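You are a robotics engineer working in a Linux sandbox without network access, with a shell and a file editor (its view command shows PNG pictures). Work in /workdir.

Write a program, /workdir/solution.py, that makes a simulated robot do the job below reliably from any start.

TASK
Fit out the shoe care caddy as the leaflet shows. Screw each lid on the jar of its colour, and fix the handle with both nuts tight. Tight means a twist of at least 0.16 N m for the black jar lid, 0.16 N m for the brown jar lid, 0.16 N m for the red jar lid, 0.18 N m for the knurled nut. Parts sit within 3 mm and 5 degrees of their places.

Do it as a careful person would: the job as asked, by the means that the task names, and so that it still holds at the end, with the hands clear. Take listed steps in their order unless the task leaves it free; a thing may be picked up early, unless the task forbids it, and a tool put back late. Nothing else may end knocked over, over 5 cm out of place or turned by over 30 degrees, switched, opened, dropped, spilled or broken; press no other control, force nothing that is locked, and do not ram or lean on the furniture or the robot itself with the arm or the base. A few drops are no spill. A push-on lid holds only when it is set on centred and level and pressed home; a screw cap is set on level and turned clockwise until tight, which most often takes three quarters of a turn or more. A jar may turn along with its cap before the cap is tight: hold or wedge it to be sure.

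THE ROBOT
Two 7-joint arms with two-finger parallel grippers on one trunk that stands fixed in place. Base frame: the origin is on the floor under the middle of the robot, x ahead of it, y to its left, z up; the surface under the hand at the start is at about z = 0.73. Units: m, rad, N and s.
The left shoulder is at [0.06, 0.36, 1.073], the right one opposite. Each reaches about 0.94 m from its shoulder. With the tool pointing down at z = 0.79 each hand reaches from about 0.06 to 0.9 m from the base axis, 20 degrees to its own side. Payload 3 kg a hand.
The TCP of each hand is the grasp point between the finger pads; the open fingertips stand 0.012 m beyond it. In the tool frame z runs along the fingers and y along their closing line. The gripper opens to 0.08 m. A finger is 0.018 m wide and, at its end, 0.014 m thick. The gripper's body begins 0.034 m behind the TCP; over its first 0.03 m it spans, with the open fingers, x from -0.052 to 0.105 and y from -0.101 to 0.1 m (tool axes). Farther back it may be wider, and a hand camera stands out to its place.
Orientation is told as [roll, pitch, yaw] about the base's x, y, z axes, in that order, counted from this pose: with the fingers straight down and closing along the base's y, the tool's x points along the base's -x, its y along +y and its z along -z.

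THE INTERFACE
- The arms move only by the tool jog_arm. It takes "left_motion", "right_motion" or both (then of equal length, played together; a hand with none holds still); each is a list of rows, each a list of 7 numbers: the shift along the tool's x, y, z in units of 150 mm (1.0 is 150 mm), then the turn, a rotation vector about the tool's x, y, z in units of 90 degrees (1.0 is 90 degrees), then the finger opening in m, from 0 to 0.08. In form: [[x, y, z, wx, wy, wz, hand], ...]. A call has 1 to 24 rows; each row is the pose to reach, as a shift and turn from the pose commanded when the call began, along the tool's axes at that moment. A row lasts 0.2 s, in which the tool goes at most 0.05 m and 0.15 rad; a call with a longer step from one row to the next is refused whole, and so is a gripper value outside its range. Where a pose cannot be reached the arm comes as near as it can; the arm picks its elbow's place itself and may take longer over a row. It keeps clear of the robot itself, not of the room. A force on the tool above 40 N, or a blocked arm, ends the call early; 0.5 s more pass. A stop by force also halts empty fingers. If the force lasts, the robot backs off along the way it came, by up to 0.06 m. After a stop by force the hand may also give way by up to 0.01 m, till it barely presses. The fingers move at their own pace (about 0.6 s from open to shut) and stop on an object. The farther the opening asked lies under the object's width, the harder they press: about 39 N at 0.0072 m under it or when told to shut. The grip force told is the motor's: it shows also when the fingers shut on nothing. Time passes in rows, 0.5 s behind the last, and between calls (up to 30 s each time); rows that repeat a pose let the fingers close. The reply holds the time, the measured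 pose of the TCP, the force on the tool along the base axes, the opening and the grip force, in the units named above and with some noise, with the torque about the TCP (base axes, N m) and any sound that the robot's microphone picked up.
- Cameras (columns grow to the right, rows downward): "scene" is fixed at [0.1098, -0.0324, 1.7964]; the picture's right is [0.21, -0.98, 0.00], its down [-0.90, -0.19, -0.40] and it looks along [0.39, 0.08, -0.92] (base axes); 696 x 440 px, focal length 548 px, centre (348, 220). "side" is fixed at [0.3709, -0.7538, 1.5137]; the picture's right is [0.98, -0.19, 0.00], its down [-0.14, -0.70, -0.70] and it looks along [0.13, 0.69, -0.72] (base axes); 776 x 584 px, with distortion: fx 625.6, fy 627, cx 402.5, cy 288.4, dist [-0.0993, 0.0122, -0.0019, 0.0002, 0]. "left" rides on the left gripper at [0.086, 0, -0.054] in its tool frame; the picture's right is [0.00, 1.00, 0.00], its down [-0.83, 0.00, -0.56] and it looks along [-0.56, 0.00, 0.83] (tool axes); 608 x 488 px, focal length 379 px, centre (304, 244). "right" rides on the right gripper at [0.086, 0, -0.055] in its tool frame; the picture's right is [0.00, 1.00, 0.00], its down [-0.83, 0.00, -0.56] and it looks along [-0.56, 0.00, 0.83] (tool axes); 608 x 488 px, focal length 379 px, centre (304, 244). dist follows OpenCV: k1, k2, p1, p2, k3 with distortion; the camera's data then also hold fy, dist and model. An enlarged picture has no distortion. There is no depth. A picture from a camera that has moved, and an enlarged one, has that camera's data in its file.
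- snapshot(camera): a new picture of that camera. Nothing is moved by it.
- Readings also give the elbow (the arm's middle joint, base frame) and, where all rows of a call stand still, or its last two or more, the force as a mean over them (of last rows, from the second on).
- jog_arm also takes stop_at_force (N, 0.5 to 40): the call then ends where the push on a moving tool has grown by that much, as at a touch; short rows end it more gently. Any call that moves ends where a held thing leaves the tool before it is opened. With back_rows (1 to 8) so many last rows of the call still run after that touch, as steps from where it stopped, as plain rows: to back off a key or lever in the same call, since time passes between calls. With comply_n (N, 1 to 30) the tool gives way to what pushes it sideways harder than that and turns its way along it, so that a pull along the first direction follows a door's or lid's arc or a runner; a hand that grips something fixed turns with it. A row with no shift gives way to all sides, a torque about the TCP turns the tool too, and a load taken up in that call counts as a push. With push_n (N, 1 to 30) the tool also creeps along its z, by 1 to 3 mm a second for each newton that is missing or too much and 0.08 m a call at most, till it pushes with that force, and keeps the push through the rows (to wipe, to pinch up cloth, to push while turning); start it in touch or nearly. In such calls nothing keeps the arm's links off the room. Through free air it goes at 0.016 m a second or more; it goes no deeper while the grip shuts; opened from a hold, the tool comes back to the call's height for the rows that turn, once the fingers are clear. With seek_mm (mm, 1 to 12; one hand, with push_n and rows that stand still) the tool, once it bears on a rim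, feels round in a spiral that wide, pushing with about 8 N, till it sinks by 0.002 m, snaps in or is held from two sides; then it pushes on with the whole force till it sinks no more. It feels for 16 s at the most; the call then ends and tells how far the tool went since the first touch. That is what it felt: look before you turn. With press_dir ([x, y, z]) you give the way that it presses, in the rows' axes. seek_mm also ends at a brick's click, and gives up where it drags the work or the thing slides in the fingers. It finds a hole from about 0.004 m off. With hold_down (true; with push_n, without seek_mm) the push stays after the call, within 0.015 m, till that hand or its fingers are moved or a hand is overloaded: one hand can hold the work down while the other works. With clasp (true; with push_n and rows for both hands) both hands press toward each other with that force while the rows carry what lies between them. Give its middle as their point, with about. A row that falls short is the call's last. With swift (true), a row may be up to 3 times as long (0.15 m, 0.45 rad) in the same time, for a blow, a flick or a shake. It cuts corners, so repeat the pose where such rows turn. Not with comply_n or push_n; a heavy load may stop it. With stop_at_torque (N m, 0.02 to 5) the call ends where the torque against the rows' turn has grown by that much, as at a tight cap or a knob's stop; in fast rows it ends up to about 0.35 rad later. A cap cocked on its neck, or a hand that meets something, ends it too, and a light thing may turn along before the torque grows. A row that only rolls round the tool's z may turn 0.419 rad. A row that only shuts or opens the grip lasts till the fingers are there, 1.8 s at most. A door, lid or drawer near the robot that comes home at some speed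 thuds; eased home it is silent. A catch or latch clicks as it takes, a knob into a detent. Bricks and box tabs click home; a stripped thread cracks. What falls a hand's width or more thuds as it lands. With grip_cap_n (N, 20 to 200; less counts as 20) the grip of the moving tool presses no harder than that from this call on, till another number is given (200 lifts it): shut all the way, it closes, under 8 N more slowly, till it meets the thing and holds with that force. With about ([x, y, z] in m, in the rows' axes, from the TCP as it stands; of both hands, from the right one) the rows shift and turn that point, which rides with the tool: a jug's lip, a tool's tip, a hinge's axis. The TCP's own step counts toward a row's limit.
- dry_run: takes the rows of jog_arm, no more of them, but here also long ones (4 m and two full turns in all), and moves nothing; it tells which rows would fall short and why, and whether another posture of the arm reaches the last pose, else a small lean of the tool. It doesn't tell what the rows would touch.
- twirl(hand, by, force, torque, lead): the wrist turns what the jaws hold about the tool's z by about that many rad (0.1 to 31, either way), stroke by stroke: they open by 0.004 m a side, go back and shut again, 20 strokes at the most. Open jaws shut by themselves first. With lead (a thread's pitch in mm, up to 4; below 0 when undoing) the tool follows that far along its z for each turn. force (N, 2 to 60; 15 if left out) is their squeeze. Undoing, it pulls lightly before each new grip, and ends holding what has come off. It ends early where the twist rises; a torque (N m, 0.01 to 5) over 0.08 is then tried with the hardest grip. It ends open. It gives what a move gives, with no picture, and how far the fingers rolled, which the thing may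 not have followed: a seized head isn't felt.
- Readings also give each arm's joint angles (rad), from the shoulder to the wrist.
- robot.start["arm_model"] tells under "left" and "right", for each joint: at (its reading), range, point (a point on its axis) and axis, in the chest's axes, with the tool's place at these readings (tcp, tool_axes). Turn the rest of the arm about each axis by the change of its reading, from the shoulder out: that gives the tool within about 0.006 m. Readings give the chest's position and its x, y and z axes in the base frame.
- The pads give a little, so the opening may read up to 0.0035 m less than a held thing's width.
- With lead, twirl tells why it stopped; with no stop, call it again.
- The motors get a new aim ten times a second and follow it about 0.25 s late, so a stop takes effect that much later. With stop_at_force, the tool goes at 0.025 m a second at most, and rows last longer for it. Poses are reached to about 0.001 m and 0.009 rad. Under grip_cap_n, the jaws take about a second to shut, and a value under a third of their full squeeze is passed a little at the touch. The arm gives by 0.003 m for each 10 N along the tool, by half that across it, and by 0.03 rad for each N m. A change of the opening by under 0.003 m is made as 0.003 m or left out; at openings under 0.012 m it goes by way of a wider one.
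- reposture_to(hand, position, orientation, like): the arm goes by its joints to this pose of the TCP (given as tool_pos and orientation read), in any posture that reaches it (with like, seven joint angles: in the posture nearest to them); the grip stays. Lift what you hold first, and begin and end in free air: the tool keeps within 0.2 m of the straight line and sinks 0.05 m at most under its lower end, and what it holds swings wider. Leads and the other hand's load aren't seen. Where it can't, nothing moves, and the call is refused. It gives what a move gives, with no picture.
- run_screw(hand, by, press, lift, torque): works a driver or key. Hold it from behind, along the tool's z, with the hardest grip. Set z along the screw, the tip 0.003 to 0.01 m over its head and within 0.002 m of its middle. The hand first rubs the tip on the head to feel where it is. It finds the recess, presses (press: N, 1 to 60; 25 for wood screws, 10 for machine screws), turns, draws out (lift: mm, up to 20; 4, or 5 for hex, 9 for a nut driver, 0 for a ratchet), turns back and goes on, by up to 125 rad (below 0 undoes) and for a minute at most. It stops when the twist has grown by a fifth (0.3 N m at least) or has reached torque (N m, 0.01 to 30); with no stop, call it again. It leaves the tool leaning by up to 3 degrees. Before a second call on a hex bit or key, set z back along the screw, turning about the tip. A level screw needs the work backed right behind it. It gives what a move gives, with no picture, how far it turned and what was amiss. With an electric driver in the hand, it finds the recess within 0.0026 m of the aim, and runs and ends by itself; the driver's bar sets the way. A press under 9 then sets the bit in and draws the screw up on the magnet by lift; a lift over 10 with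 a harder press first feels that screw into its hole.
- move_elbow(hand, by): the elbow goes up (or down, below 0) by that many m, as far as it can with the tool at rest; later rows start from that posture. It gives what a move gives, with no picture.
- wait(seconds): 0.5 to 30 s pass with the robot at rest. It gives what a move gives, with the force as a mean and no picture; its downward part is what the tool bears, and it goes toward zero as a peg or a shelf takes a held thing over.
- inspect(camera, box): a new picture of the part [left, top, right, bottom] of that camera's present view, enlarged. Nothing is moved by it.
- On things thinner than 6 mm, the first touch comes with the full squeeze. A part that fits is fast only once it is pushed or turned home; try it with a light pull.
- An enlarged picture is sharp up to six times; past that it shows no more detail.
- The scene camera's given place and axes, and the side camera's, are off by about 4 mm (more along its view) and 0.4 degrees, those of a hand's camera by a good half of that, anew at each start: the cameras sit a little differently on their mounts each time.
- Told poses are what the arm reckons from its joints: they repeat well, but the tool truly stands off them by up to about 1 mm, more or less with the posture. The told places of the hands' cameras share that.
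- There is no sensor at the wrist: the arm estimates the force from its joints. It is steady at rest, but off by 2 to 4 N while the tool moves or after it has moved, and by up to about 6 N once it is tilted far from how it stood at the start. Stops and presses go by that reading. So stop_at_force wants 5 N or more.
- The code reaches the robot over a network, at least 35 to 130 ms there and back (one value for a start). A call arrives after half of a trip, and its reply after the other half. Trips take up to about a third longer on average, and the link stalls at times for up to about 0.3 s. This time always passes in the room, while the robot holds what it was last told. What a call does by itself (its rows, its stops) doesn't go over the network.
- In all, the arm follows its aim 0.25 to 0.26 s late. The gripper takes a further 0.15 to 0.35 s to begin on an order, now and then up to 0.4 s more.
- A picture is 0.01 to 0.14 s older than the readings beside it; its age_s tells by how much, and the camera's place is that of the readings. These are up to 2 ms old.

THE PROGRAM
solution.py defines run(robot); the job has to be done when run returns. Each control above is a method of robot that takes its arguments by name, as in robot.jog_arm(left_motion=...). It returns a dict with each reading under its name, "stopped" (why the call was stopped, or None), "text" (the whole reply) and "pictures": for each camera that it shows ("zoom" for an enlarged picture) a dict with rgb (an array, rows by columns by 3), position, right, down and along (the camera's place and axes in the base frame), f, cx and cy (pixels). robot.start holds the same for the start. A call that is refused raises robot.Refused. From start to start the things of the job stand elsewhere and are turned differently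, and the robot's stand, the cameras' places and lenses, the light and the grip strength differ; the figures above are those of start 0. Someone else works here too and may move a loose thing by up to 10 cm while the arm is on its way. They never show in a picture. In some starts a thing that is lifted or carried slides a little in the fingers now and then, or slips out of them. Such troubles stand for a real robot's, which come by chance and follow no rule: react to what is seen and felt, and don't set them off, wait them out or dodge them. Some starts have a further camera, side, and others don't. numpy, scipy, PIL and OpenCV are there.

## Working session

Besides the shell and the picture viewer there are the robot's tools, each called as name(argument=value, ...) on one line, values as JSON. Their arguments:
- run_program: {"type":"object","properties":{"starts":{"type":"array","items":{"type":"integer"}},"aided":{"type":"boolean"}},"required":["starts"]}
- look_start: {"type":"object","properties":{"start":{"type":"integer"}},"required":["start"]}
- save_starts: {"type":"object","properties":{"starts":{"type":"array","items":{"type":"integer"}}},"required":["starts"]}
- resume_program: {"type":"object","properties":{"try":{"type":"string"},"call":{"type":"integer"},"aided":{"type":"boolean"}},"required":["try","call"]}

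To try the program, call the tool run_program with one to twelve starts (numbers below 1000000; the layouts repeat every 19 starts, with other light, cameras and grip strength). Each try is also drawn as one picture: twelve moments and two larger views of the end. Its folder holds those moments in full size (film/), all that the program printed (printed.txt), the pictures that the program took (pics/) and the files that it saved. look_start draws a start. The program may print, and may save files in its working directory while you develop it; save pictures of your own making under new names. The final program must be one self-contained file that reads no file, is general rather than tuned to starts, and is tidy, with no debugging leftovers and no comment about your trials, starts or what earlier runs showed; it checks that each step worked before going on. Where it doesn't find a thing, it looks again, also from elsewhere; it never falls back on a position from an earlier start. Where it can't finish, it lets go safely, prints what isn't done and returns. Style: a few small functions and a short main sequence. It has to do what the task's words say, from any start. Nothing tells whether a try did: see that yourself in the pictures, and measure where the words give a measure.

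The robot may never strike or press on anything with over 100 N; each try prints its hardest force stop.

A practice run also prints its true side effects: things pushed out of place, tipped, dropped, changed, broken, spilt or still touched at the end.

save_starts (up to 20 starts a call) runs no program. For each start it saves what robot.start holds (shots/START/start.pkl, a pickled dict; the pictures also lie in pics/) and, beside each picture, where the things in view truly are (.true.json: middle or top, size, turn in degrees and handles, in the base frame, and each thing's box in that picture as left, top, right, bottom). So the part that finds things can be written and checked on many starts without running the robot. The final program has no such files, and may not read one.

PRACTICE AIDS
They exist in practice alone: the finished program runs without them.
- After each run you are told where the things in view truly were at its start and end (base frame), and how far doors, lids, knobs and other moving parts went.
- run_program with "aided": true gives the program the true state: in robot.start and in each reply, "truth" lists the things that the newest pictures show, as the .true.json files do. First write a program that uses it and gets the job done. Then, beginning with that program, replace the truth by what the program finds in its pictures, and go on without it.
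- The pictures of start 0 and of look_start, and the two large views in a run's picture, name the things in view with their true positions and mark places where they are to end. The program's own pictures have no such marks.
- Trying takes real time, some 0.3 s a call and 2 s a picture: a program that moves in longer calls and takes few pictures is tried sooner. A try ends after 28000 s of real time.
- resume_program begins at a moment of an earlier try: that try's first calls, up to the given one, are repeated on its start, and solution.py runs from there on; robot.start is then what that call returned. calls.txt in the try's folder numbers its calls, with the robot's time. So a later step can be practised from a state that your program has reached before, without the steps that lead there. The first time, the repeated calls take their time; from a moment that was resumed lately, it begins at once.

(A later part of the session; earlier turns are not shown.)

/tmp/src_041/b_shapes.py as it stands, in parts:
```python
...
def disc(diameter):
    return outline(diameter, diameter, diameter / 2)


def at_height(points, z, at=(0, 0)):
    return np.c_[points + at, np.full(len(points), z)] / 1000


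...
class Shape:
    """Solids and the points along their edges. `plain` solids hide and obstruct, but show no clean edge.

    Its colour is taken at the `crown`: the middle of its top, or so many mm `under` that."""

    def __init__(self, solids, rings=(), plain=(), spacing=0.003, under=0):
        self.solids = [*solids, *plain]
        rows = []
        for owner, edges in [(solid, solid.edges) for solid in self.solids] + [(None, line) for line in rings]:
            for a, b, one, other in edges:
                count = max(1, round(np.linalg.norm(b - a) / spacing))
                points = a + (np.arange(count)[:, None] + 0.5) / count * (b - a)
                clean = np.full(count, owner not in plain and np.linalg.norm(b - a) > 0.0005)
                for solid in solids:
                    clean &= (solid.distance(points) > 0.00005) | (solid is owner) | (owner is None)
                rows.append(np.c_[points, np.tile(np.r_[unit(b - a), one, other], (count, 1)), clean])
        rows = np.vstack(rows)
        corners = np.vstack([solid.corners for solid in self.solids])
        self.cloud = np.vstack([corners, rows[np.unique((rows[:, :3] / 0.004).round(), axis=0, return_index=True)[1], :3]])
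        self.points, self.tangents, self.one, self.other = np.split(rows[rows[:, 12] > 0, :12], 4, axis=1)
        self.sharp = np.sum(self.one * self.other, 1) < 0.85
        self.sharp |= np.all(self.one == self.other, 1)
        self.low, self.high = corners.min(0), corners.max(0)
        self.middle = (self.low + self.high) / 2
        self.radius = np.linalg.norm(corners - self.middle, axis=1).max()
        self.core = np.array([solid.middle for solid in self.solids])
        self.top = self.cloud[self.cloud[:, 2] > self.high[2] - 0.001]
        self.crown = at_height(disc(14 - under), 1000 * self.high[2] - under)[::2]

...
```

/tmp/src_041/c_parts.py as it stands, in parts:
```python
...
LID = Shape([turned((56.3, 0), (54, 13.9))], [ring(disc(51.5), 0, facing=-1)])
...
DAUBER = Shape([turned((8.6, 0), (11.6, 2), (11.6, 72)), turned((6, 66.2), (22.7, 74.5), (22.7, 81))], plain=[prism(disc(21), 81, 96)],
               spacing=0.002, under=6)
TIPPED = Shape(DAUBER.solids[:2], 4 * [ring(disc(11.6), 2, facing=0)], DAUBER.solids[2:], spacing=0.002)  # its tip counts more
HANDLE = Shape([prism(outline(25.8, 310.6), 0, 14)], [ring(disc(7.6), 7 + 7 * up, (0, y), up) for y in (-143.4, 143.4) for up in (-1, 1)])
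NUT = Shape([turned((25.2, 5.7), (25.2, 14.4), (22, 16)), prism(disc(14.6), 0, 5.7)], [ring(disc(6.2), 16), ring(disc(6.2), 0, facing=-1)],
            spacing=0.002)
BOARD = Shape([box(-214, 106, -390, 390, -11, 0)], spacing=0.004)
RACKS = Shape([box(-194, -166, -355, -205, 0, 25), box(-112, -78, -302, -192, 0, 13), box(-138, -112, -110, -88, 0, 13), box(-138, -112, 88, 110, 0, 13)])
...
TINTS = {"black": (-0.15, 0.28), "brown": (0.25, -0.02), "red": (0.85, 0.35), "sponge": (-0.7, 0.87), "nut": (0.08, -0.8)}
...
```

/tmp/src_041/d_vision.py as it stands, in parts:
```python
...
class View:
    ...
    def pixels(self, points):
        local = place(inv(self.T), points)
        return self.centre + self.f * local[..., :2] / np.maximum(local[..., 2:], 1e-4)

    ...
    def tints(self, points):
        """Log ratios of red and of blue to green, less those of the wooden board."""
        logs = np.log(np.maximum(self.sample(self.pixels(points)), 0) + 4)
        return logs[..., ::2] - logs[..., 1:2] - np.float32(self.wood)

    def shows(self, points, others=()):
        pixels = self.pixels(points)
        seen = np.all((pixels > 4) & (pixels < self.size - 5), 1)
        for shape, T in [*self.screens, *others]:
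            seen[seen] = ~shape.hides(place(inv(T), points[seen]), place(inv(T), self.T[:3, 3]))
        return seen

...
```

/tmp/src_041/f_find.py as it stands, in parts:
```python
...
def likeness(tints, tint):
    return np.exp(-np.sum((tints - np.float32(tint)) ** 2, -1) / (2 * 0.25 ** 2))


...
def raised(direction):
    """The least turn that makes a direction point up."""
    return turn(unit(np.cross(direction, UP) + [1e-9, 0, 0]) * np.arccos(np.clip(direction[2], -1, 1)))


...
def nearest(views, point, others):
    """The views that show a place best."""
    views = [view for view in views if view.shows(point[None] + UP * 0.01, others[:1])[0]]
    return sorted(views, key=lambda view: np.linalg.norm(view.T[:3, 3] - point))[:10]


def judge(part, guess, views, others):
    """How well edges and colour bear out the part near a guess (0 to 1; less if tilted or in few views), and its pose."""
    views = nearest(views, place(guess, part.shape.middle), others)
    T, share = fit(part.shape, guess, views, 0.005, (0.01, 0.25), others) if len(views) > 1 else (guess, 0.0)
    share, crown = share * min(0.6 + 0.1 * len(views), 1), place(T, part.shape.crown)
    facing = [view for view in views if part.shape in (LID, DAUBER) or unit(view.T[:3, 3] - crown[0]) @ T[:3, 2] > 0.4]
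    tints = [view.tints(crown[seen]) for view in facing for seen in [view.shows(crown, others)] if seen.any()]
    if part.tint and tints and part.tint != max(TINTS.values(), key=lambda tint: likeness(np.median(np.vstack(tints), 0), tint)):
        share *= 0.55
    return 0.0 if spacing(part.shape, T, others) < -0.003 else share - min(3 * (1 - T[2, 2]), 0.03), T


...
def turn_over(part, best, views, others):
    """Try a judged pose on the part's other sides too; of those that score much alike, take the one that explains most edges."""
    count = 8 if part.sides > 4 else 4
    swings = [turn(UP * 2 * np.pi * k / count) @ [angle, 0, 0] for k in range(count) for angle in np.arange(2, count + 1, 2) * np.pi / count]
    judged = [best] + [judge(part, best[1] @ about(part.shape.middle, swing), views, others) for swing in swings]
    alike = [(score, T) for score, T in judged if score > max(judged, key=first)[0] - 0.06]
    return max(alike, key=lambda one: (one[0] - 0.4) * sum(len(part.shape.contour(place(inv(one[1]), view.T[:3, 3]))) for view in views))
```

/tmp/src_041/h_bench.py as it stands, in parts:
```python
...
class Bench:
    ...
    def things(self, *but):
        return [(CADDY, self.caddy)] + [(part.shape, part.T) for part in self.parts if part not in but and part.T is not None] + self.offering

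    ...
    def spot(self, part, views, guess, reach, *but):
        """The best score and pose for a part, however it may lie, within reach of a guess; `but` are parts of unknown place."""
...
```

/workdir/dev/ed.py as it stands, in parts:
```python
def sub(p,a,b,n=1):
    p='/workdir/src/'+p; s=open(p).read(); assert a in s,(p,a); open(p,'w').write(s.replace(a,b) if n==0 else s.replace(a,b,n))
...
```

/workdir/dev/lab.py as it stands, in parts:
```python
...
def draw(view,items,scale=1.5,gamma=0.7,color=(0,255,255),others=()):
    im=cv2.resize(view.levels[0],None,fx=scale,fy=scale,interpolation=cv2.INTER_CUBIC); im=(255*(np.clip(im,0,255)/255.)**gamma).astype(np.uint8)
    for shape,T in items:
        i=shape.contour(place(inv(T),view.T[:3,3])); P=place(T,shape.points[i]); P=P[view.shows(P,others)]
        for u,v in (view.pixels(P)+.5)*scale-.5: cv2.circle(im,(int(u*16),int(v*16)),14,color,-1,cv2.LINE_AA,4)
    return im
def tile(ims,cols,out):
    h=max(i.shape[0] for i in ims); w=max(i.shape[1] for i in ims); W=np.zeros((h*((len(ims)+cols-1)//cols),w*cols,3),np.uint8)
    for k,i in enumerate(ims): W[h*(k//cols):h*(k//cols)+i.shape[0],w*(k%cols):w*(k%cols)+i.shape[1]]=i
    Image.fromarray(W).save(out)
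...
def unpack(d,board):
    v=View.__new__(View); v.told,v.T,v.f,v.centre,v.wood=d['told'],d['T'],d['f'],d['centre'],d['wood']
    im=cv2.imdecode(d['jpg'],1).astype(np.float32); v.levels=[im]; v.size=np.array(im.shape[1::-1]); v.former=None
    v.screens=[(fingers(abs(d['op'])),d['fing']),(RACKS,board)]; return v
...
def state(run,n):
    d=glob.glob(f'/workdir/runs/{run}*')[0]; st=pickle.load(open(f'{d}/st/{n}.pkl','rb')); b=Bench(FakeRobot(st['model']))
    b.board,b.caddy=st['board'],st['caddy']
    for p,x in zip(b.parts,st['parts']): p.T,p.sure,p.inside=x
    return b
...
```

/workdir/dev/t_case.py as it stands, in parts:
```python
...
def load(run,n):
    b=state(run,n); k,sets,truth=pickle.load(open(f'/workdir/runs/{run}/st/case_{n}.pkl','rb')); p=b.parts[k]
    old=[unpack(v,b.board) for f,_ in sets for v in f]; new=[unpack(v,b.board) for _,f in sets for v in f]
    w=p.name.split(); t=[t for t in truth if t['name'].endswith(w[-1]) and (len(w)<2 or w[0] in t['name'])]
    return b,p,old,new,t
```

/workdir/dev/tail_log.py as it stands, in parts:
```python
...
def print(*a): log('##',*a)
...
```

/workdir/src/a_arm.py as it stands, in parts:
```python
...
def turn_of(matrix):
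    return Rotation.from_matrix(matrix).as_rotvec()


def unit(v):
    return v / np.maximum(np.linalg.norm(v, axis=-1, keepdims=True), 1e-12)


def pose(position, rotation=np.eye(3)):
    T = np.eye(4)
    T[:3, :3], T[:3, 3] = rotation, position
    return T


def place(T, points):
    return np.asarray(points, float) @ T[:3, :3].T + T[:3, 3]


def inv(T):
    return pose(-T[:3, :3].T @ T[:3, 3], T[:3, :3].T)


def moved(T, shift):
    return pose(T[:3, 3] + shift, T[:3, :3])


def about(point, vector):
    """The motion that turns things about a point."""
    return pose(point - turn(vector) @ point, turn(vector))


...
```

```bash
cd /workdir; n=$(grep -n "STATE .* brown lid" runs/041_start120/log.txt | head -1 | cut -d: -f1); m=$(grep -n "## brown lid" runs/041_start120/log.txt | head -1 | cut -d: -f1); sed -n "$n,${m}p" runs/041_start120/log.txt | cut -c1-150 | tail -42; grep -h "review" runs/041_start120/log.txt runs/041_start121/log.txt runs/041_start117/log.txt runs/041_start122/log.txt | grep lid
```

```text
   height 1.2
 #597 jog_a l t=1088 [540.1  75.6 809. ] [ 0.   -0.    1.25] F [-6  4 15] op=54.4  
 #598 jog_a l t=1091 [540.2  75.6 808.6] [-0.   -0.    0.59] F [-1  3 15] Tz -0.02 op=54.4  
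 #599 jog_a l t=1094 [539.   75.5 809.2] [-0.    0.    1.25] F [-2  1  0] op=62.6  
 #600 jog_a l t=1096 [539.5  75.2 809.1] [-0.    0.    1.25] F [-6  3 16] op=54.7  
 #601 jog_a l t=1098 [539.7  75.2 808.4] [-0.   -0.01  0.6 ] F [-2  0 17] Tz -0.03 op=54.7  
 #602 jog_a l t=1101 [540.   75.6 808.7] [0.   0.   1.25] F [ 0  0 -1] op=62.9  
 #603 look left
   fit CADDY n=1 r=2 share=0.85 [ 0.2 -0.1  0.1  0.  -0.5  0.2]
   fit LID n=1 r=4 share=0.73 [ 0.5 -0.2  0.1  0.3  0.2 -0. ]
   fit LID n=1 r=6 share=0.74 [ 0.5 -0.2  0.1  0.6  0.8 -0. ]
   height 0.4
 #604 jog_a l t=1104 [540.2  75.4 808.5] [0.   0.   1.25] F [-4  3 12] op=54.7  
 #605 jog_a l t=1106 [540.2  74.9 808.2] [-0.  -0.   0.6] F [ 0  1 18] Tz 0.01 op=54.7  
 #606 jog_a l t=1109 [539.8  75.2 808.8] [0.   0.   1.25] F [2 2 0] op=62.6  
 #607 jog_a l t=1112 [540.   75.  808.9] [0.   0.   1.25] F [-2  4 13] op=54.7  
 #608 jog_a l t=1114 [540.8  74.8 808.3] [-0.   -0.01  0.6 ] F [-1  0 18] Tz -0.06 op=54.7  
 #609 jog_a l t=1117 [540.   75.3 808.6] [0.   0.   1.25] F [-1 -1  0] op=62.6  
 #610 look left
   fit CADDY n=1 r=2 share=0.86 [-0.1 -0.1 -0.1 -0.1 -0.3 -0.5]
   fit LID n=1 r=4 share=0.75 [ 0.7 -0.2  0.2  0.2  0.4  0. ]
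   fit LID n=1 r=6 share=0.75 [ 0.7 -0.3  0.3 -0.1  2.6  0. ]
   height 0.3
 #611 jog_a l t=1120 [540.5  75.2 808.7] [0.   0.   1.25] F [-3  1 12] op=54.7  
 #612 jog_a l t=1122 [541.3  74.9 808.2] [-0.  -0.   0.6] F [ 0  1 19] Tz 0.0 op=54.7  
 #613 jog_a l t=1125 [539.4  75.2 808.8] [ 0.   -0.    1.25] F [0 0 0] op=62.9  
 #614 jog_a l t=1128 [539.7  75.1 808.7] [ 0.   -0.    1.25] F [-4  3 13] op=54.7  
 #615 jog_a l t=1130 [540.9  74.9 808.2] [-0.01 -0.    0.6 ] F [-1 -2 18] Tz -0.04 op=54.7  
 #616 jog_a l t=1133 [539.9  75.5 808.9] [0.   0.   1.25] F [-1  2  1] op=62.6  
 #617 look left
   fit CADDY n=1 r=2 share=0.83 [ 0.2  0.   0.1  0.2 -0.4  0.4]
   fit LID n=1 r=4 share=0.75 [0.6 0.7 0.3 0.7 0.2 0. ]
   fit LID n=1 r=6 share=0.74 [0.6 0.6 0.4 1.6 1.8 0. ]
   height 0.3
 #618 jog_a l t=1135 [539.6  75.3 859.1] [0.   0.   1.25] F [0 1 0] op=62.6  
 #619 look left
 #620 jog_a l t=1137 [540.1  75.8 928.9] [0.   0.   1.25] F [ 0 -1  1] op=62.6  
 #621 look left
   fit CADDY n=2 r=2 share=0.84 [-0.  -0.5  0.1 -0.8 -0.  -0.2]
   fit LID n=2 r=6 share=0.74 [  0.1  -0.2   0.    0.   -0.2 -47.4]
   fit LID n=2 r=6 share=0.83 [ -0.5  -1.8   2.  -28.3   1.9   5.2]
## brown lid: 2.3 mm and 1.6 degrees off its place
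   review black lid [-0.7  0.7 -0.2] [ 0.  0. -0.]
   review brown lid [-0.3 -0.9 -1.9] [-0. -0.  0.]
   review red lid [-0.6 -0.7 -0.3] [-0. -0.  0.]
   review black lid [-0.2  0.6  0.1] [ 0.  0. -0.]
   review brown lid [-0.   0.8 -1. ] [-0.  0.  0.]
   review red lid [-0.2 -0.5 -0.3] [ 0.  0. -0.]
   review black lid [-0.2 -0.4  0.1] [ 0.  0. -0.]
   review brown lid [ 0.4  0.6 -1.1] [-0. -0.  0.]
   review red lid [ 0.5 -0.  -0.4] [-0. -0.  0.]
   review black lid [ 0.1  0.5 -0. ] [ 0. -0.  0.]
   review brown lid [-0.9 -0.7 -1.5] [-0. -0.  0.]
   review red lid [-0.3 -0.4 -0.3] [ 0. -0.  0.]
```

```bash
cd /workdir; grep -h "locate nut\|spot nut\|##.*nut\|Stopping\|== nut" runs/036_start103/log.txt | cut -c1-190 | tail -22; echo; for r in runs/03[5-9]* runs/04*; do c=$(grep -c "spot nut" $r/log.txt); [ $c -gt 0 ] && { echo $r; awk '/^ #[0-9]+ look/{n=$1} /spot nut/{print "   ",n,$0}' $r/log.txt | cut -c1-120 | head -6; }; done
```

```text
## nut: 0.4 mm and 0.2 degrees off its place
  locate nut 0.45 [-233.  367.   -2.] [0.07 0.24 0.97] 4s
  spot nut guess [-230.  367.] reach 0.07 but [] -> 0.61 [-230.  368.    1.] [ 0.91 -0.41  0.06] 17s
  locate nut 0.46 [-233.  368.   -4.] [-0.19  0.08  0.98] 8s
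  spot nut guess [-230.  367.] reach 1.00 but [] -> 0.63 [-231.  368.   -0.] [ 0.49 -0.87  0.05] 25s
  locate nut 0.44 [-234.  367.   -3.] [0.09 0.29 0.95] 4s
  spot nut guess [-231.  368.] reach 0.07 but [] -> 0.62 [-230.  368.    2.] [ 0.98 -0.18  0.02] 20s
== nut left pass cost=8.8 hold=1.43 w=0.025 take [ -230.   369.    13.  -418.  -298. -2997.] put False 19s
## the nut did not get there: stopped in row 1 (left hand): the arm was blocked (arm near the robot's body); the commanded pose is now the measured one
  locate nut 0.45 [-234.  364.   -1.] [0.12 0.3  0.95] 4s
  spot nut guess [-223.  372.] reach 0.07 but [] -> 0.62 [-230.  365.    1.] [-0.82 -0.57  0.02] 19s
  locate nut 0.46 [-233.  366.   -5.] [-0.    0.23  0.97] 8s
  spot nut guess [-223.  372.] reach 1.00 but [] -> 0.61 [-231.  366.    0.] [ 0.96 -0.26  0.08] 28s
  locate nut 0.44 [-233.  364.   -2.] [-0.07  0.25  0.96] 5s
  spot nut guess [-231.  366.] reach 0.07 but [] -> 0.64 [-230.  365.    1.] [-0.32 -0.95  0.06] 20s
== nut left pass cost=9.5 hold=1.85 w=0.025 take [-230.  366.   15. -117.  839.  102.] put False 25s
## nut: 0.6 mm and 0.0 degrees off its place

runs/035_start103
    #253   spot nut guess [-234.  366.] reach 0.06 but [] -> 0.66 [-230.  367.    0.] [ 0.82 -0.57 -0.  ] 13s
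    #810   spot nut guess [ -1. 145.] reach 0.07 but [] -> 0.00 [ -1. 145. 151.] [ 0. -0.  1.] 10s
    #841   spot nut guess [ -1. 145.] reach 1.00 but [] -> 0.93 [-143.  124.    8.] [-0.   -0.01  1.  ] 28s
    #856   spot nut guess [-143.  124.] reach 0.07 but [] -> 0.76 [-143.  124.    8.] [-0.02  0.03  1.  ] 12s
    #899   spot nut guess [-230.  367.] reach 0.07 but [] -> 0.00 [-230.  367.    0.] [ 0.82 -0.57 -0.  ] 1s
    #930   spot nut guess [-230.  367.] reach 1.00 but [] -> 0.63 [-231.  368.    0.] [ 0.95 -0.3   0.09] 25s
runs/036_start103
    #926   spot nut guess [-230.  367.] reach 0.07 but [] -> 0.61 [-230.  368.    1.] [ 0.91 -0.41  0.06] 17s
    #957   spot nut guess [-230.  367.] reach 1.00 but [] -> 0.63 [-231.  368.   -0.] [ 0.49 -0.87  0.05] 25s
    #972   spot nut guess [-231.  368.] reach 0.07 but [] -> 0.62 [-230.  368.    2.] [ 0.98 -0.18  0.02] 20s
    #1003   spot nut guess [-223.  372.] reach 0.07 but [] -> 0.62 [-230.  365.    1.] [-0.82 -0.57  0.02] 19s
    #1034   spot nut guess [-223.  372.] reach 1.00 but [] -> 0.61 [-231.  366.    0.] [ 0.96 -0.26  0.08] 28s
    #1049   spot nut guess [-231.  366.] reach 0.07 but [] -> 0.64 [-230.  365.    1.] [-0.32 -0.95  0.06] 20s
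runs/037_start107
    #804   spot nut guess [-226.  293.] reach 0.07 but [] -> 0.80 [-225.  293.   -1.] [ 0.53 -0.55  0.64] 13s
runs/039_start109
    #745   spot nut guess [-188.  376.] reach 0.07 but [] -> 0.83 [-181.  324.    8.] [-0.    0.01  1.  ] 14s
runs/039_start111
    #828   spot nut guess [-124.  199.] reach 0.07 but [] -> 0.79 [-140.  209.    7.] [-0.01 -0.    1.  ] 15s
runs/039_start112
    #766   spot nut guess [-212.  242.] reach 0.07 but [] -> 0.87 [-152.  196.    8.] [ 0.02 -0.    1.  ] 15s
runs/039_start113
    #941   spot nut guess [-232.  343.] reach 0.07 but [] -> 0.61 [-228.  343.    2.] [ 0.02 -1.   -0.02] 22s
    #972   spot nut guess [-232.  343.] reach 1.00 but [] -> 0.53 [-227.  342.    1.] [ 1.    0.08 -0.06] 31s
    #987   spot nut guess [-227.  342.] reach 0.07 but [] -> 0.58 [-228.  343.    2.] [ 0.91  0.41 -0.02] 20s
    #1027   spot nut guess [-188.  170.] reach 0.07 but [] -> 0.74 [-182.  172.    7.] [-0.01 -0.01  1.  ] 11s
runs/039_start114
    #978   spot nut guess [-126.   -0.] reach 0.07 but [] -> 0.90 [-128.   -1.    8.] [-0.01  0.01  1.  ] 13s
    #1042   spot nut guess [-225.  307.] reach 0.07 but [] -> 0.76 [-224.  309.    2.] [0.66 0.36 0.65] 18s
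runs/039_start115
    #861   spot nut guess [-225.  371.] reach 0.07 but [] -> 0.83 [-226.  375.   -0.] [-0.64  0.4   0.66] 15s
    #916   spot nut guess [-135.  126.] reach 0.07 but [] -> 0.89 [-132.  133.    7.] [ 0.01 -0.01  1.  ] 14s
runs/041_start119
    #843   spot nut guess [-183.  309.] reach 0.07 but [] -> 0.83 [-183.  310.    7.] [-0.    0.01  1.  ] 12s
    #869   spot nut guess [-183.  310.] reach 0.07 but [] -> 0.83 [-183.  310.    7.] [-0.    0.01  1.  ] 13s
runs/041_start121
    #842   spot nut guess [-88. 339.] reach 0.07 but [] -> 0.85 [-89. 340.   8.] [ 0.02 -0.01  1.  ] 11s
runs/041_start122
    #823   spot nut guess [1. 2.] reach 1.00 but [] -> 0.55 [-230.  369.    1.] [ 0.97 -0.23  0.03] 27s
    #838   spot nut guess [-230.  369.] reach 0.07 but [] -> 0.58 [-230.  370.    1.] [-0.99  0.15  0.06] 20s
    #872   spot nut guess [1. 2.] reach 1.00 but [] -> 0.34 [181. -83.   3.] [-0.47 -0.58  0.66] 27s
    #890   spot nut guess [1. 2.] reach 1.00 but [] -> 0.47 [204. 342.  -6.] [-0.32 -0.54 -0.78] 16s
    #905   spot nut guess [204. 342.] reach 0.07 but [] -> 0.55 [220. 345.  27.] [ 0.73 -0.2  -0.65] 15s
    #920   spot nut guess [1. 2.] reach 1.00 but [] -> 0.00 [1. 2. 8.] [0. 0. 1.] 8s
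```

```bash
cd /workdir/dev; export PYTHONPATH=.:$PYTHONPATH OMP_NUM_THREADS=1; cat > t_iou.py <<'E'
from lab import *
def mould(part, guess, views, others):
    """The pose near a guess, turned any way, whose outline best covers the patch of the part's colour in the views, and how well."""
    middle, random = place(guess, part.shape.middle), np.random.default_rng()
    grid, patches = np.dstack(np.meshgrid(*2 * [np.linspace(-1.5, 1.5, 64) * part.shape.radius])), []
    views = nearest(views, middle, others)
    for view in views:
        points = middle + grid @ view.T[:3, :2].T
        seen = view.shows(points.reshape(-1, 3), others).reshape(64, 64)
        patches.append((view.pixels(points[[0, -1], [0, -1]]), seen, seen & (likeness(view.tints(points), part.tint) > TH)))

    def overlap(T):
        both = either = 0
        for view, ((low, high), seen, patch) in zip(views, patches):
            drawn = np.zeros(patch.shape, np.uint8)
            for solid in part.shape.solids:
                corners = (view.pixels(place(T, solid.corners)) - low) / (high - low) * 63
                cv2.fillConvexPoly(drawn, cv2.convexHull(np.int32(16 * corners)), 1, shift=4)
            both, either = both + np.sum(patch & drawn), either + np.sum(patch | drawn & seen)
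        return both / max(either, 1), T

    best = [overlap(about(middle, turn_of(R)) @ guess) for R in [np.eye(3), *Rotation.random(60, random).as_matrix()]]
    for count, rounds, step in ((60, 8, 1.0), (15, 25, 0.5), (3, 80, 0.2)):
        best = sorted(best, key=first)[-count:]
        for _ in range(rounds):
            best = [max((score, T), overlap(moved(about(place(T, part.shape.middle), random.normal(0, 0.2 * step, 3)) @ T,
                                                  random.normal(0, 0.0015 * step, 3))), key=first) for score, T in best]
    mould.patches=patches
    return max(best, key=first)
TH=float(sys.argv[1]) if len(sys.argv)>1 else 0.2
cases=[('041_start122',838,(-230,370,1)),('041_start122',823,(-230,370,1)),('041_start122',905,(220,345,27)),('036_start103',926,(-230,368,1)),('036_start103',1049,(-230,365,1)),
('039_start113',941,(-228,343,2)),('037_start107',804,(-225,293,-1)),('039_start114',1042,(-224,309,2)),('039_start115',861,(-226,375,0)),('039_start109',745,(-181,324,8)),('039_start113',1027,(-182,172,7)),('041_start121',842,(-89,340,8))]
def one(c):
    run,n,P=c
    b=state(run,n); d=glob.glob(f'/workdir/runs/{run}*')[0]; vs=[unpack(v,b.board) for v in pickle.load(open(f'{d}/st/views_{n}.pkl','rb'))[1]]
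    nut=b.parts[-1]; P=place(b.board,np.array(P)/1000); guess=moved(pose(P),-NUT.middle); others=b.things(*b.parts[-2:])
    out=[]
    for k in range(3):
        t=time.time(); s,T=mould(nut,guess,vs,others); j,Tj=judge(nut,T,vs,others)
        out.append(f'{run} {n} iou {s:.2f} {T[:3,2].round(2)} {(place(inv(b.board)@T,NUT.middle)*1000).round(1)} {time.time()-t:.0f}s | edges {j:.2f} {Tj[:3,2].round(2)} {(place(inv(b.board)@Tj,NUT.middle)*1000).round(1)}')
    ims=[]
    for v,p in list(zip(nearest(vs,P,others),mould.patches))[:4]:
        u=v.pixels(P).round().astype(int); im=draw(v,[(NUT,T)],scale=3); x,y=u*3
        ims+=[im[max(y-80,0):y+80,max(x-80,0):x+80],cv2.resize(np.dstack([np.uint8(p[2])*200+np.uint8(p[1])*50]*3),(160,160))]
    return out,ims+[np.zeros((1,1,3),np.uint8)]*(8-len(ims))
if __name__=='__main__':
    import multiprocessing as mp
    R=mp.Pool(6).map(one,cases)
    for o,_ in R: print(*o,sep='\n')
    tile([i for _,ims in R for i in ims],8,'/tmp/p.png')
E
nproc; time python3 t_iou.py 0.2
```

```text
1
041_start122 838 iou 0.66 [-1.   -0.09 -0.01] [-228.6  369.5    1.5] 3s | edges 0.55 [-0.99 -0.12  0.04] [-229.6  370.     0.8]
041_start122 838 iou 0.66 [-1.   -0.07 -0.01] [-228.7  369.5    1.8] 2s | edges 0.56 [-0.99 -0.12  0.05] [-229.6  370.     0.4]
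041_start122 838 iou 0.66 [-1.   -0.09  0.  ] [-228.6  369.5    2.5] 3s | edges 0.56 [-0.99 -0.12  0.04] [-229.6  370.     0.8]
041_start122 823 iou 0.60 [-0.98 -0.14  0.17] [-228.8  369.3    0.1] 2s | edges 0.54 [-0.99 -0.17  0.03] [-229.7  368.9    0.5]
041_start122 823 iou 0.59 [-0.97 -0.2   0.17] [-228.9  369.2   -0.1] 2s | edges 0.54 [-0.99 -0.16  0.04] [-229.7  368.9    0.6]
041_start122 823 iou 0.59 [-0.97 -0.16  0.18] [-228.7  369.2    0.2] 3s | edges 0.54 [-0.99 -0.16  0.03] [-229.7  368.9    0.5]
041_start122 905 iou 0.00 [ 0.92 -0.14 -0.36] [220. 345.  27.] 2s | edges 0.28 [ 0.99 -0.08 -0.11] [220.  345.2  29.1]
041_start122 905 iou 0.00 [ 0.42 -0.68  0.6 ] [220. 345.  27.] 2s | edges 0.27 [ 0.43 -0.57  0.7 ] [219.7 344.7  31.2]
041_start122 905 iou 0.00 [ 0.58 -0.73  0.35] [220. 345.  27.] 2s | edges 0.25 [ 0.55 -0.63  0.55] [221.7 345.1  29.3]
036_start103 926 iou 0.63 [-0.99 -0.15 -0.01] [-229.1  367.8    1.9] 2s | edges 0.61 [-0.99 -0.15  0.06] [-229.8  367.7    0.9]
036_start103 926 iou 0.64 [-0.99 -0.15 -0.01] [-229.1  367.4    2.4] 3s | edges 0.61 [-0.99 -0.15  0.06] [-229.8  367.7    0.9]
036_start103 926 iou 0.64 [-0.99 -0.13  0.01] [-228.8  367.2    3.2] 2s | edges 0.61 [-0.99 -0.15  0.06] [-229.8  367.7    1. ]
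036_start103 1049 iou 0.66 [-1.   -0.08  0.03] [-229.2  365.     2.7] 3s | edges 0.62 [-0.99 -0.13  0.06] [-230.1  365.4    0.9]
036_start103 1049 iou 0.66 [-0.99 -0.12 -0.02] [-229.   364.8    2.2] 2s | edges 0.62 [-0.99 -0.13  0.06] [-230.1  365.4    0.8]
036_start103 1049 iou 0.66 [-0.99 -0.14  0.03] [-229.4  365.1    0.9] 2s | edges 0.63 [-0.99 -0.13  0.06] [-230.1  365.3    0.8]
039_start113 941 iou 0.59 [-1.   -0.06 -0.06] [-225.9  343.4    0.4] 3s | edges 0.59 [-1.   -0.04 -0.02] [-227.5  342.8    1.8]
039_start113 941 iou 0.59 [-1.   -0.02 -0.07] [-225.9  343.8    1.3] 3s | edges 0.59 [-1.   -0.04 -0.02] [-227.5  342.8    1.8]
039_start113 941 iou 0.59 [-1.   -0.04 -0.05] [-225.9  343.7    0.2] 2s | edges 0.59 [-1.   -0.04 -0.02] [-227.6  342.8    1.8]
037_start107 804 iou 0.76 [-0.87  0.03  0.5 ] [-224.3  294.2   -1.1] 3s | edges 0.78 [-0.77 -0.01  0.64] [-225.1  293.1   -0.9]
037_start107 804 iou 0.76 [-0.86  0.03  0.52] [-224.5  294.    -1.3] 2s | edges 0.78 [-0.77 -0.01  0.64] [-225.1  293.1   -0.9]
037_start107 804 iou 0.76 [-0.85  0.03  0.53] [-224.3  293.8   -2.3] 3s | edges 0.78 [-0.77 -0.01  0.64] [-225.1  293.1   -0.9]
039_start114 1042 iou 0.71 [-0.85 -0.01  0.53] [-223.5  308.9    0.3] 2s | edges 0.76 [-0.76 -0.08  0.65] [-224.1  308.6    1.7]
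039_start114 1042 iou 0.71 [-0.82  0.02  0.57] [-223.3  309.2    1.4] 3s | edges 0.75 [-0.76 -0.08  0.65] [-224.1  308.6    1.7]
039_start114 1042 iou 0.71 [-0.85 -0.    0.53] [-223.4  309.1    0.6] 3s | edges 0.75 [-0.76 -0.08  0.65] [-224.1  308.6    1.7]
039_start115 861 iou 0.72 [-0.79 -0.    0.61] [-225.5  375.1   -1.5] 3s | edges 0.82 [-0.75 -0.04  0.66] [-226.3  374.7   -0.5]
039_start115 861 iou 0.72 [-0.81  0.    0.58] [-225.5  375.2   -1.2] 3s | edges 0.82 [-0.75 -0.04  0.66] [-226.3  374.6   -0.5]
039_start115 861 iou 0.72 [-0.82  0.01  0.57] [-225.5  375.2   -1.4] 2s | edges 0.82 [-0.75 -0.05  0.66] [-226.3  374.6   -0.5]
039_start109 745 iou 0.63 [-0.69  0.17  0.7 ] [-179.4  323.8    7.8] 2s | edges 0.49 [-0.72  0.07  0.69] [-180.2  323.7    9.3]
039_start109 745 iou 0.62 [ 0.67 -0.18 -0.72] [-181.9  324.4   10.3] 2s | edges 0.49 [ 0.58  0.02 -0.81] [-182.   323.9   11.4]
039_start109 745 iou 0.63 [-0.71  0.15  0.69] [-179.2  323.7    7.5] 3s | edges 0.49 [-0.73  0.07  0.68] [-180.2  323.7    9. ]
039_start113 1027 iou 0.70 [-0.78 -0.03  0.62] [-180.2  171.8    7.2] 3s | edges 0.45 [-0.77  0.03  0.64] [-181.   171.4    8.7]
039_start113 1027 iou 0.70 [ 0.84 -0.15 -0.53] [-183.1  172.     9.5] 2s | edges 0.41 [ 0.79 -0.11 -0.61] [-184.1  171.7   11. ]
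039_start113 1027 iou 0.70 [-0.79  0.04  0.61] [-180.2  171.9    7.8] 2s | edges 0.45 [-0.77  0.07  0.63] [-180.9  171.4    8.5]
041_start121 842 iou 0.59 [ 0.65 -0.01  0.76] [-90.3 340.    7.1] 2s | edges 0.83 [0.02 0.01 1.  ] [-89.3 339.8   7.8]
041_start121 842 iou 0.59 [-0.72 -0.01  0.69] [-87.5 340.1   7.2] 2s | edges 0.49 [-0.72 -0.03  0.69] [-88.6 339.5   9.2]
041_start121 842 iou 0.59 [ 0.58 -0.36  0.73] [-90.  340.6   7.4] 2s | edges 0.44 [ 0.44 -0.58  0.68] [-89.6 340.4   8.4]
real	0m20.129s
user	0m36.856s
sys	0m1.073s
```

View /tmp/p.png

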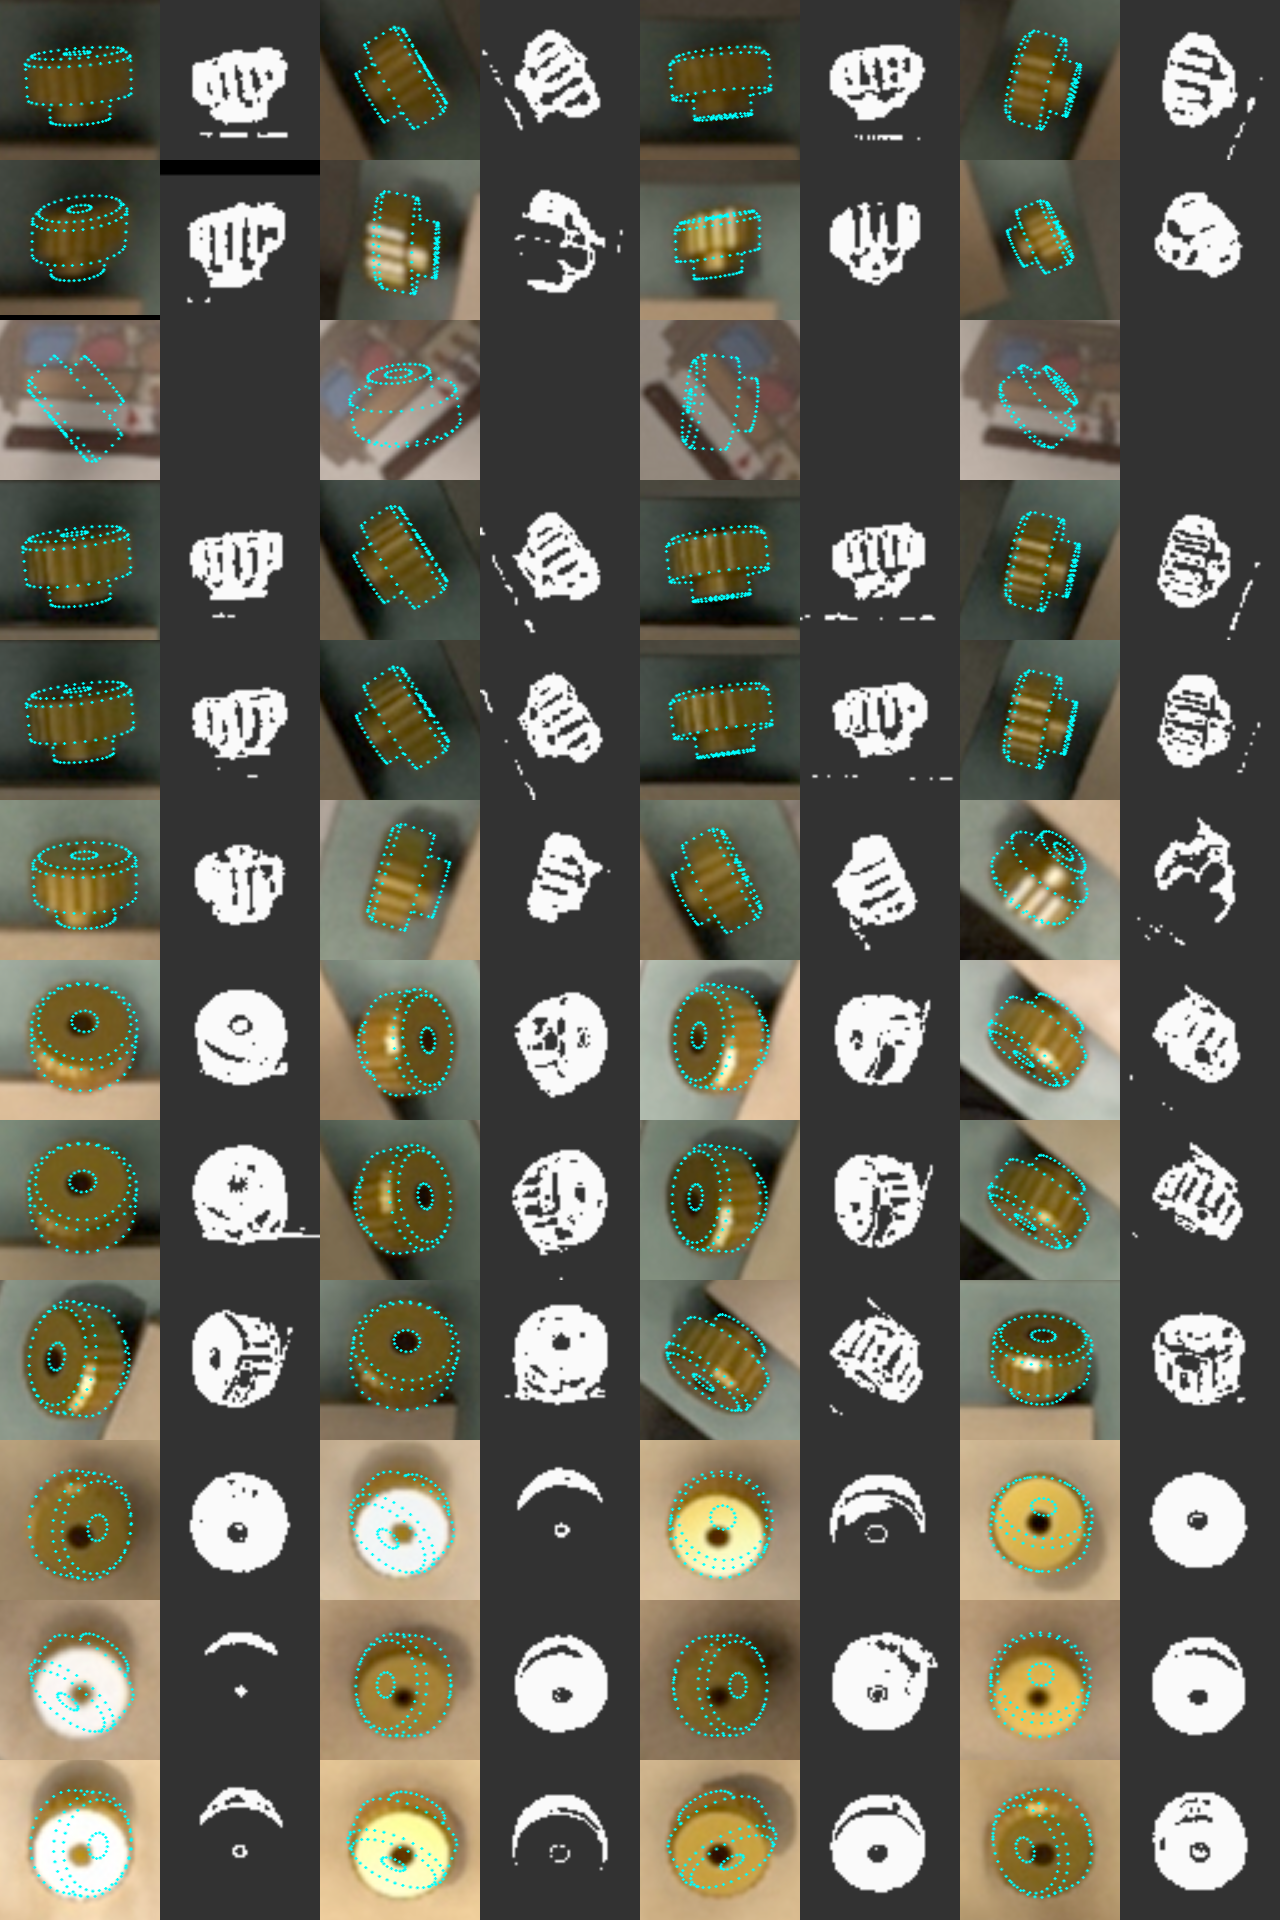

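```bash
cd /workdir/dev; export PYTHONPATH=.:$PYTHONPATH OMP_NUM_THREADS=1; cat ed.py; cat > t_crown.py <<'E'
from lab import *
cases=[('041_start122',838,(-229.6,370,.8),(-.99,-.12,.04)),('041_start122',823,(-229.7,368.9,.5),(-.99,-.16,.04)),('041_start122',905,(220,345,27),(.7,0,-.7)),('036_start103',926,(-229.8,367.7,1),(-.99,-.15,.06)),
('039_start113',941,(-227.5,342.8,2),(-1,-.04,-.02)),('037_start107',804,(-225,293,-1),(-.77,0,.64)),('039_start114',1042,(-224,309,2),(-.76,-.08,.65)),('039_start115',861,(-226,375,0),(-.75,-.04,.66)),('039_start109',745,(-181,324,8),(0,0,1)),('039_start113',1027,(-182,172,7),(0,0,1)),('041_start121',842,(-89,340,8),(0,0,1)),
('041_start119',843,(-183,310,7),(0,0,1)),('039_start111',828,(-140,209,7),(0,0,1)),('039_start112',766,(-152,196,8),(0,0,1))]
for run,n,P,ax in cases:
    b=state(run,n); d=glob.glob(f'/workdir/runs/{run}*')[0]; vs=[unpack(v,b.board) for v in pickle.load(open(f'{d}/st/views_{n}.pkl','rb'))[1]]
    P=place(b.board,np.array(P)/1000); R=raised(unit(np.array(ax,float))).T; T=pose(P-R@NUT.middle,R); others=b.things(*b.parts[-2:]); vs=nearest(vs,P,others)
    out=[]
    for dia,z in ((14,16),(10,12),(18,11),(22,11)):
        crown=place(T,at_height(disc(dia),z)[::2]); t=np.vstack([v.tints(crown[v.shows(crown,others)]) for v in vs if v.shows(crown,others).any()])
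        out.append(f'{np.median(t,0).round(2)} {likeness(np.median(t,0),TINTS["nut"]):.2f} {np.mean(likeness(t,TINTS["nut"])):.2f}')
    print(run,n,len(vs),' | '.join(out))
E
python3 t_crown.py
```

```text
def sub(p,a,b,n=1):
    p='/workdir/src/'+p; s=open(p).read(); assert a in s,(p,a); open(p,'w').write(s.replace(a,b) if n==0 else s.replace(a,b,n))
def between(p,a,b,new):
    p='/workdir/src/'+p; s=open(p).read(); i=s.index(a); j=s.index(b,i) if b else len(s); open(p,'w').write(s[:i]+new+s[j:])
041_start122 838 5 [ 0.02 -0.68] 0.86 0.47 | [ 0.1  -1.13] 0.42 0.44 | [ 0.1  -1.09] 0.50 0.47 | [ 0.09 -1.05] 0.60 0.53
041_start122 823 5 [-0.03 -0.44] 0.32 0.36 | [ 0.05 -0.7 ] 0.91 0.42 | [ 0.06 -0.84] 0.99 0.52 | [ 0.05 -0.8 ] 0.99 0.56
041_start122 905 4 [-0.02  0.15] 0.00 0.00 | [-0.03  0.11] 0.00 0.00 | [-0.02  0.2 ] 0.00 0.00 | [-0.03  0.22] 0.00 0.00
036_start103 926 5 [ 0.01 -0.6 ] 0.70 0.38 | [ 0.1 -0.9] 0.93 0.43 | [ 0.08 -0.99] 0.74 0.47 | [ 0.09 -0.95] 0.84 0.57
039_start113 941 5 [-0.15 -0.13] 0.02 0.15 | [ 0.03 -0.59] 0.68 0.43 | [ 0.04 -0.82] 0.98 0.47 | [ 0.02 -0.7 ] 0.90 0.58
037_start107 804 5 [ 0.11 -0.96] 0.81 0.64 | [ 0.11 -0.96] 0.81 0.51 | [ 0.1  -0.98] 0.78 0.58 | [ 0.11 -0.89] 0.94 0.68
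039_start114 1042 5 [ 0.11 -1.03] 0.65 0.46 | [ 0.11 -0.98] 0.77 0.43 | [ 0.1  -0.97] 0.79 0.51 | [ 0.11 -1.  ] 0.71 0.49
039_start115 861 5 [ 0.08 -0.98] 0.77 0.51 | [ 0.09 -0.95] 0.83 0.45 | [ 0.08 -0.96] 0.82 0.59 | [ 0.08 -0.91] 0.91 0.61
039_start109 745 5 [ 0.05 -0.76] 0.98 0.56 | [ 0.04 -0.62] 0.77 0.52 | [ 0.05 -0.73] 0.95 0.54 | [ 0.08 -0.7 ] 0.93 0.52
039_start113 1027 5 [ 0.06 -0.77] 0.99 0.74 | [ 0.07 -0.76] 0.99 0.70 | [ 0.06 -0.74] 0.97 0.65 | [ 0.08 -0.68] 0.90 0.58
041_start121 842 5 [ 0.06 -0.76] 0.98 0.54 | [ 0.05 -0.63] 0.78 0.53 | [ 0.06 -0.73] 0.96 0.52 | [ 0.07 -0.66] 0.85 0.56
041_start119 843 5 [ 0.1  -0.93] 0.87 0.73 | [ 0.09 -0.81] 1.00 0.77 | [ 0.09 -0.86] 0.97 0.71 | [ 0.11 -0.81] 0.99 0.73
039_start111 828 5 [ 0.05 -0.77] 0.99 0.71 | [ 0.05 -0.71] 0.94 0.66 | [ 0.05 -0.74] 0.96 0.65 | [ 0.07 -0.66] 0.85 0.51
039_start112 766 5 [ 0.06 -0.71] 0.94 0.84 | [ 0.04 -0.64] 0.81 0.75 | [ 0.06 -0.7 ] 0.92 0.72 | [ 0.08 -0.73] 0.96 0.57
```

```bash
cd /workdir/dev; export PYTHONPATH=.:$PYTHONPATH OMP_NUM_THREADS=1; python3 - <<'E'
from ed import *
sub('b_shapes.py','''    Its colour is taken at the `crown`: the middle of its top, or so many mm `under` that."""

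    def __init__(self, solids, rings=(), plain=(), spacing=0.003, under=0):''','''    Its colour is taken at the `crown`: a circle so many mm across and so many mm under its top."""

    def __init__(self, solids, rings=(), plain=(), spacing=0.003, crown=(14, 0)):''')
sub('b_shapes.py','at_height(disc(14 - under), 1000 * self.high[2] - under)[::2]','at_height(disc(crown[0]), 1000 * self.high[2] - crown[1])[::2]')
sub('c_parts.py','spacing=0.002, under=6)','spacing=0.002, crown=(8, 6))')
sub('c_parts.py','''facing=-1)],
            spacing=0.002)
BOARD''','''facing=-1)],
            spacing=0.002, crown=(18, 5))
BOARD''')
sub('f_find.py','''    facing = [view for view in views if part.shape in (LID, DAUBER) or unit(view.T[:3, 3] - crown[0]) @ T[:3, 2] > 0.4]
    tints = [view.tints(crown[seen]) for view in facing for seen in [view.shows(crown, others)] if seen.any()]
    if part.tint and tints and part.tint != max(TINTS.values(), key=lambda tint: likeness(np.median(np.vstack(tints), 0), tint)):
        share *= 0.55
''','''    facing = [view for view in views if part.shape in (LID, DAUBER, NUT) or unit(view.T[:3, 3] - crown[0]) @ T[:3, 2] > 0.4]
    tints = [view.tints(crown[seen]) for view in facing for seen in [view.shows(crown, others)] if seen.any()]
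    if part.tint and tints:
        colour = np.median(np.vstack(tints), 0)
        share *= 1 if part.tint == max(TINTS.values(), key=lambda tint: likeness(colour, tint)) else 0.55
        share += 0.1 * likeness(colour, part.tint) * (part.shape is NUT)  # knurling blurs its edges, but nothing else is of brass
''')
sub('f_find.py','''    count = 8 if part.sides > 4 else 4
''','''    count, pivot = 8 if part.sides > 4 else 4, part.shape.crown.mean(0) if part.shape is NUT else part.shape.middle
''')
sub('f_find.py','best[1] @ about(part.shape.middle, swing), views','best[1] @ about(pivot, swing), views')
E
cat > t_nuts.py <<'E'
from lab import *
cases=[('041_start122',838,(-229.6,370,.8),.07),('041_start122',838,(-229.6,370,.8),.07),('041_start122',823,(0,0,0),1),('041_start122',905,(204,342,-6),.07),('041_start122',890,(0,0,0),1),('036_start103',926,(-229.8,367.7,1),.07),('036_start103',1049,(-229.8,367.7,1),.07),
('039_start113',941,(-232,343,2),.07),('039_start113',987,(-232,343,2),.07),('037_start107',804,(-225,293,-1),.07),('039_start114',1042,(-224,309,2),.07),('039_start115',861,(-226,375,0),.07),('039_start109',745,(-188,376,8),.07),('039_start113',1027,(-188,170,7),.07),('041_start121',842,(-89,340,8),.07),
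('039_start111',828,(-124,199,7),.07),('039_start112',766,(-212,242,8),.07)]
def one(c):
    run,n,P,reach=c
    b=state(run,n); d=glob.glob(f'/workdir/runs/{run}*')[0]; vs=[unpack(v,b.board) for v in pickle.load(open(f'{d}/st/views_{n}.pkl','rb'))[1]]
    nut=b.parts[-1] if b.parts[-2].inside else b.parts[-2]; guess=moved(pose(place(b.board,np.array(P)/1000)),-NUT.middle)
    s,T=b.spot(nut,vs,guess,reach); return f'{run} {n} {s:.2f} {T[:3,2].round(2)} {(place(inv(b.board)@T,NUT.middle)*1000).round(1)}'
if __name__=='__main__':
    import multiprocessing as mp
    print(*mp.Pool(4).map(one,cases,1),sep='\n')
E
time python3 t_nuts.py
```

```text
041_start122 838 0.61 [-0.99 -0.13  0.05] [-229.6  369.9    0.6]
041_start122 838 0.61 [-0.99 -0.12  0.05] [-229.6  370.     0.5]
041_start122 823 0.64 [-0.99 -0.16  0.03] [-229.7  368.9    0.6]
041_start122 905 0.00 [0. 0. 1.] [204. 342.  -6.]
041_start122 890 0.50 [-0.88 -0.03  0.46] [-223.6  369.1   -2.3]
036_start103 926 0.68 [-0.99 -0.14  0.06] [-229.8  367.7    1.1]
036_start103 1049 0.69 [-0.99 -0.13  0.06] [-230.1  365.4    0.8]
039_start113 941 0.69 [-1.   -0.04 -0.02] [-227.5  342.9    1.8]
039_start113 987 0.66 [-1.   -0.05 -0.02] [-227.6  343.     1.9]
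037_start107 804 0.86 [-0.77 -0.01  0.64] [-225.1  293.1   -0.9]
039_start114 1042 0.83 [-0.76 -0.08  0.65] [-224.1  308.6    1.7]
039_start115 861 0.89 [-0.75 -0.04  0.66] [-226.3  374.6   -0.4]
039_start109 745 0.92 [0.01 0.01 1.  ] [-180.8  323.8    7.8]
039_start113 1027 0.83 [-0.01 -0.    1.  ] [-181.5  171.7    7.4]
041_start121 842 0.93 [0.02 0.01 1.  ] [-89.3 339.7   7.9]
039_start111 828 0.88 [0.01 0.01 1.  ] [-139.7  209.1    7.2]
039_start112 766 0.96 [0.01 0.01 1.  ] [-152.3  196.2    7.6]
real	2m33.700s
user	4m59.063s
sys	0m2.193s
```

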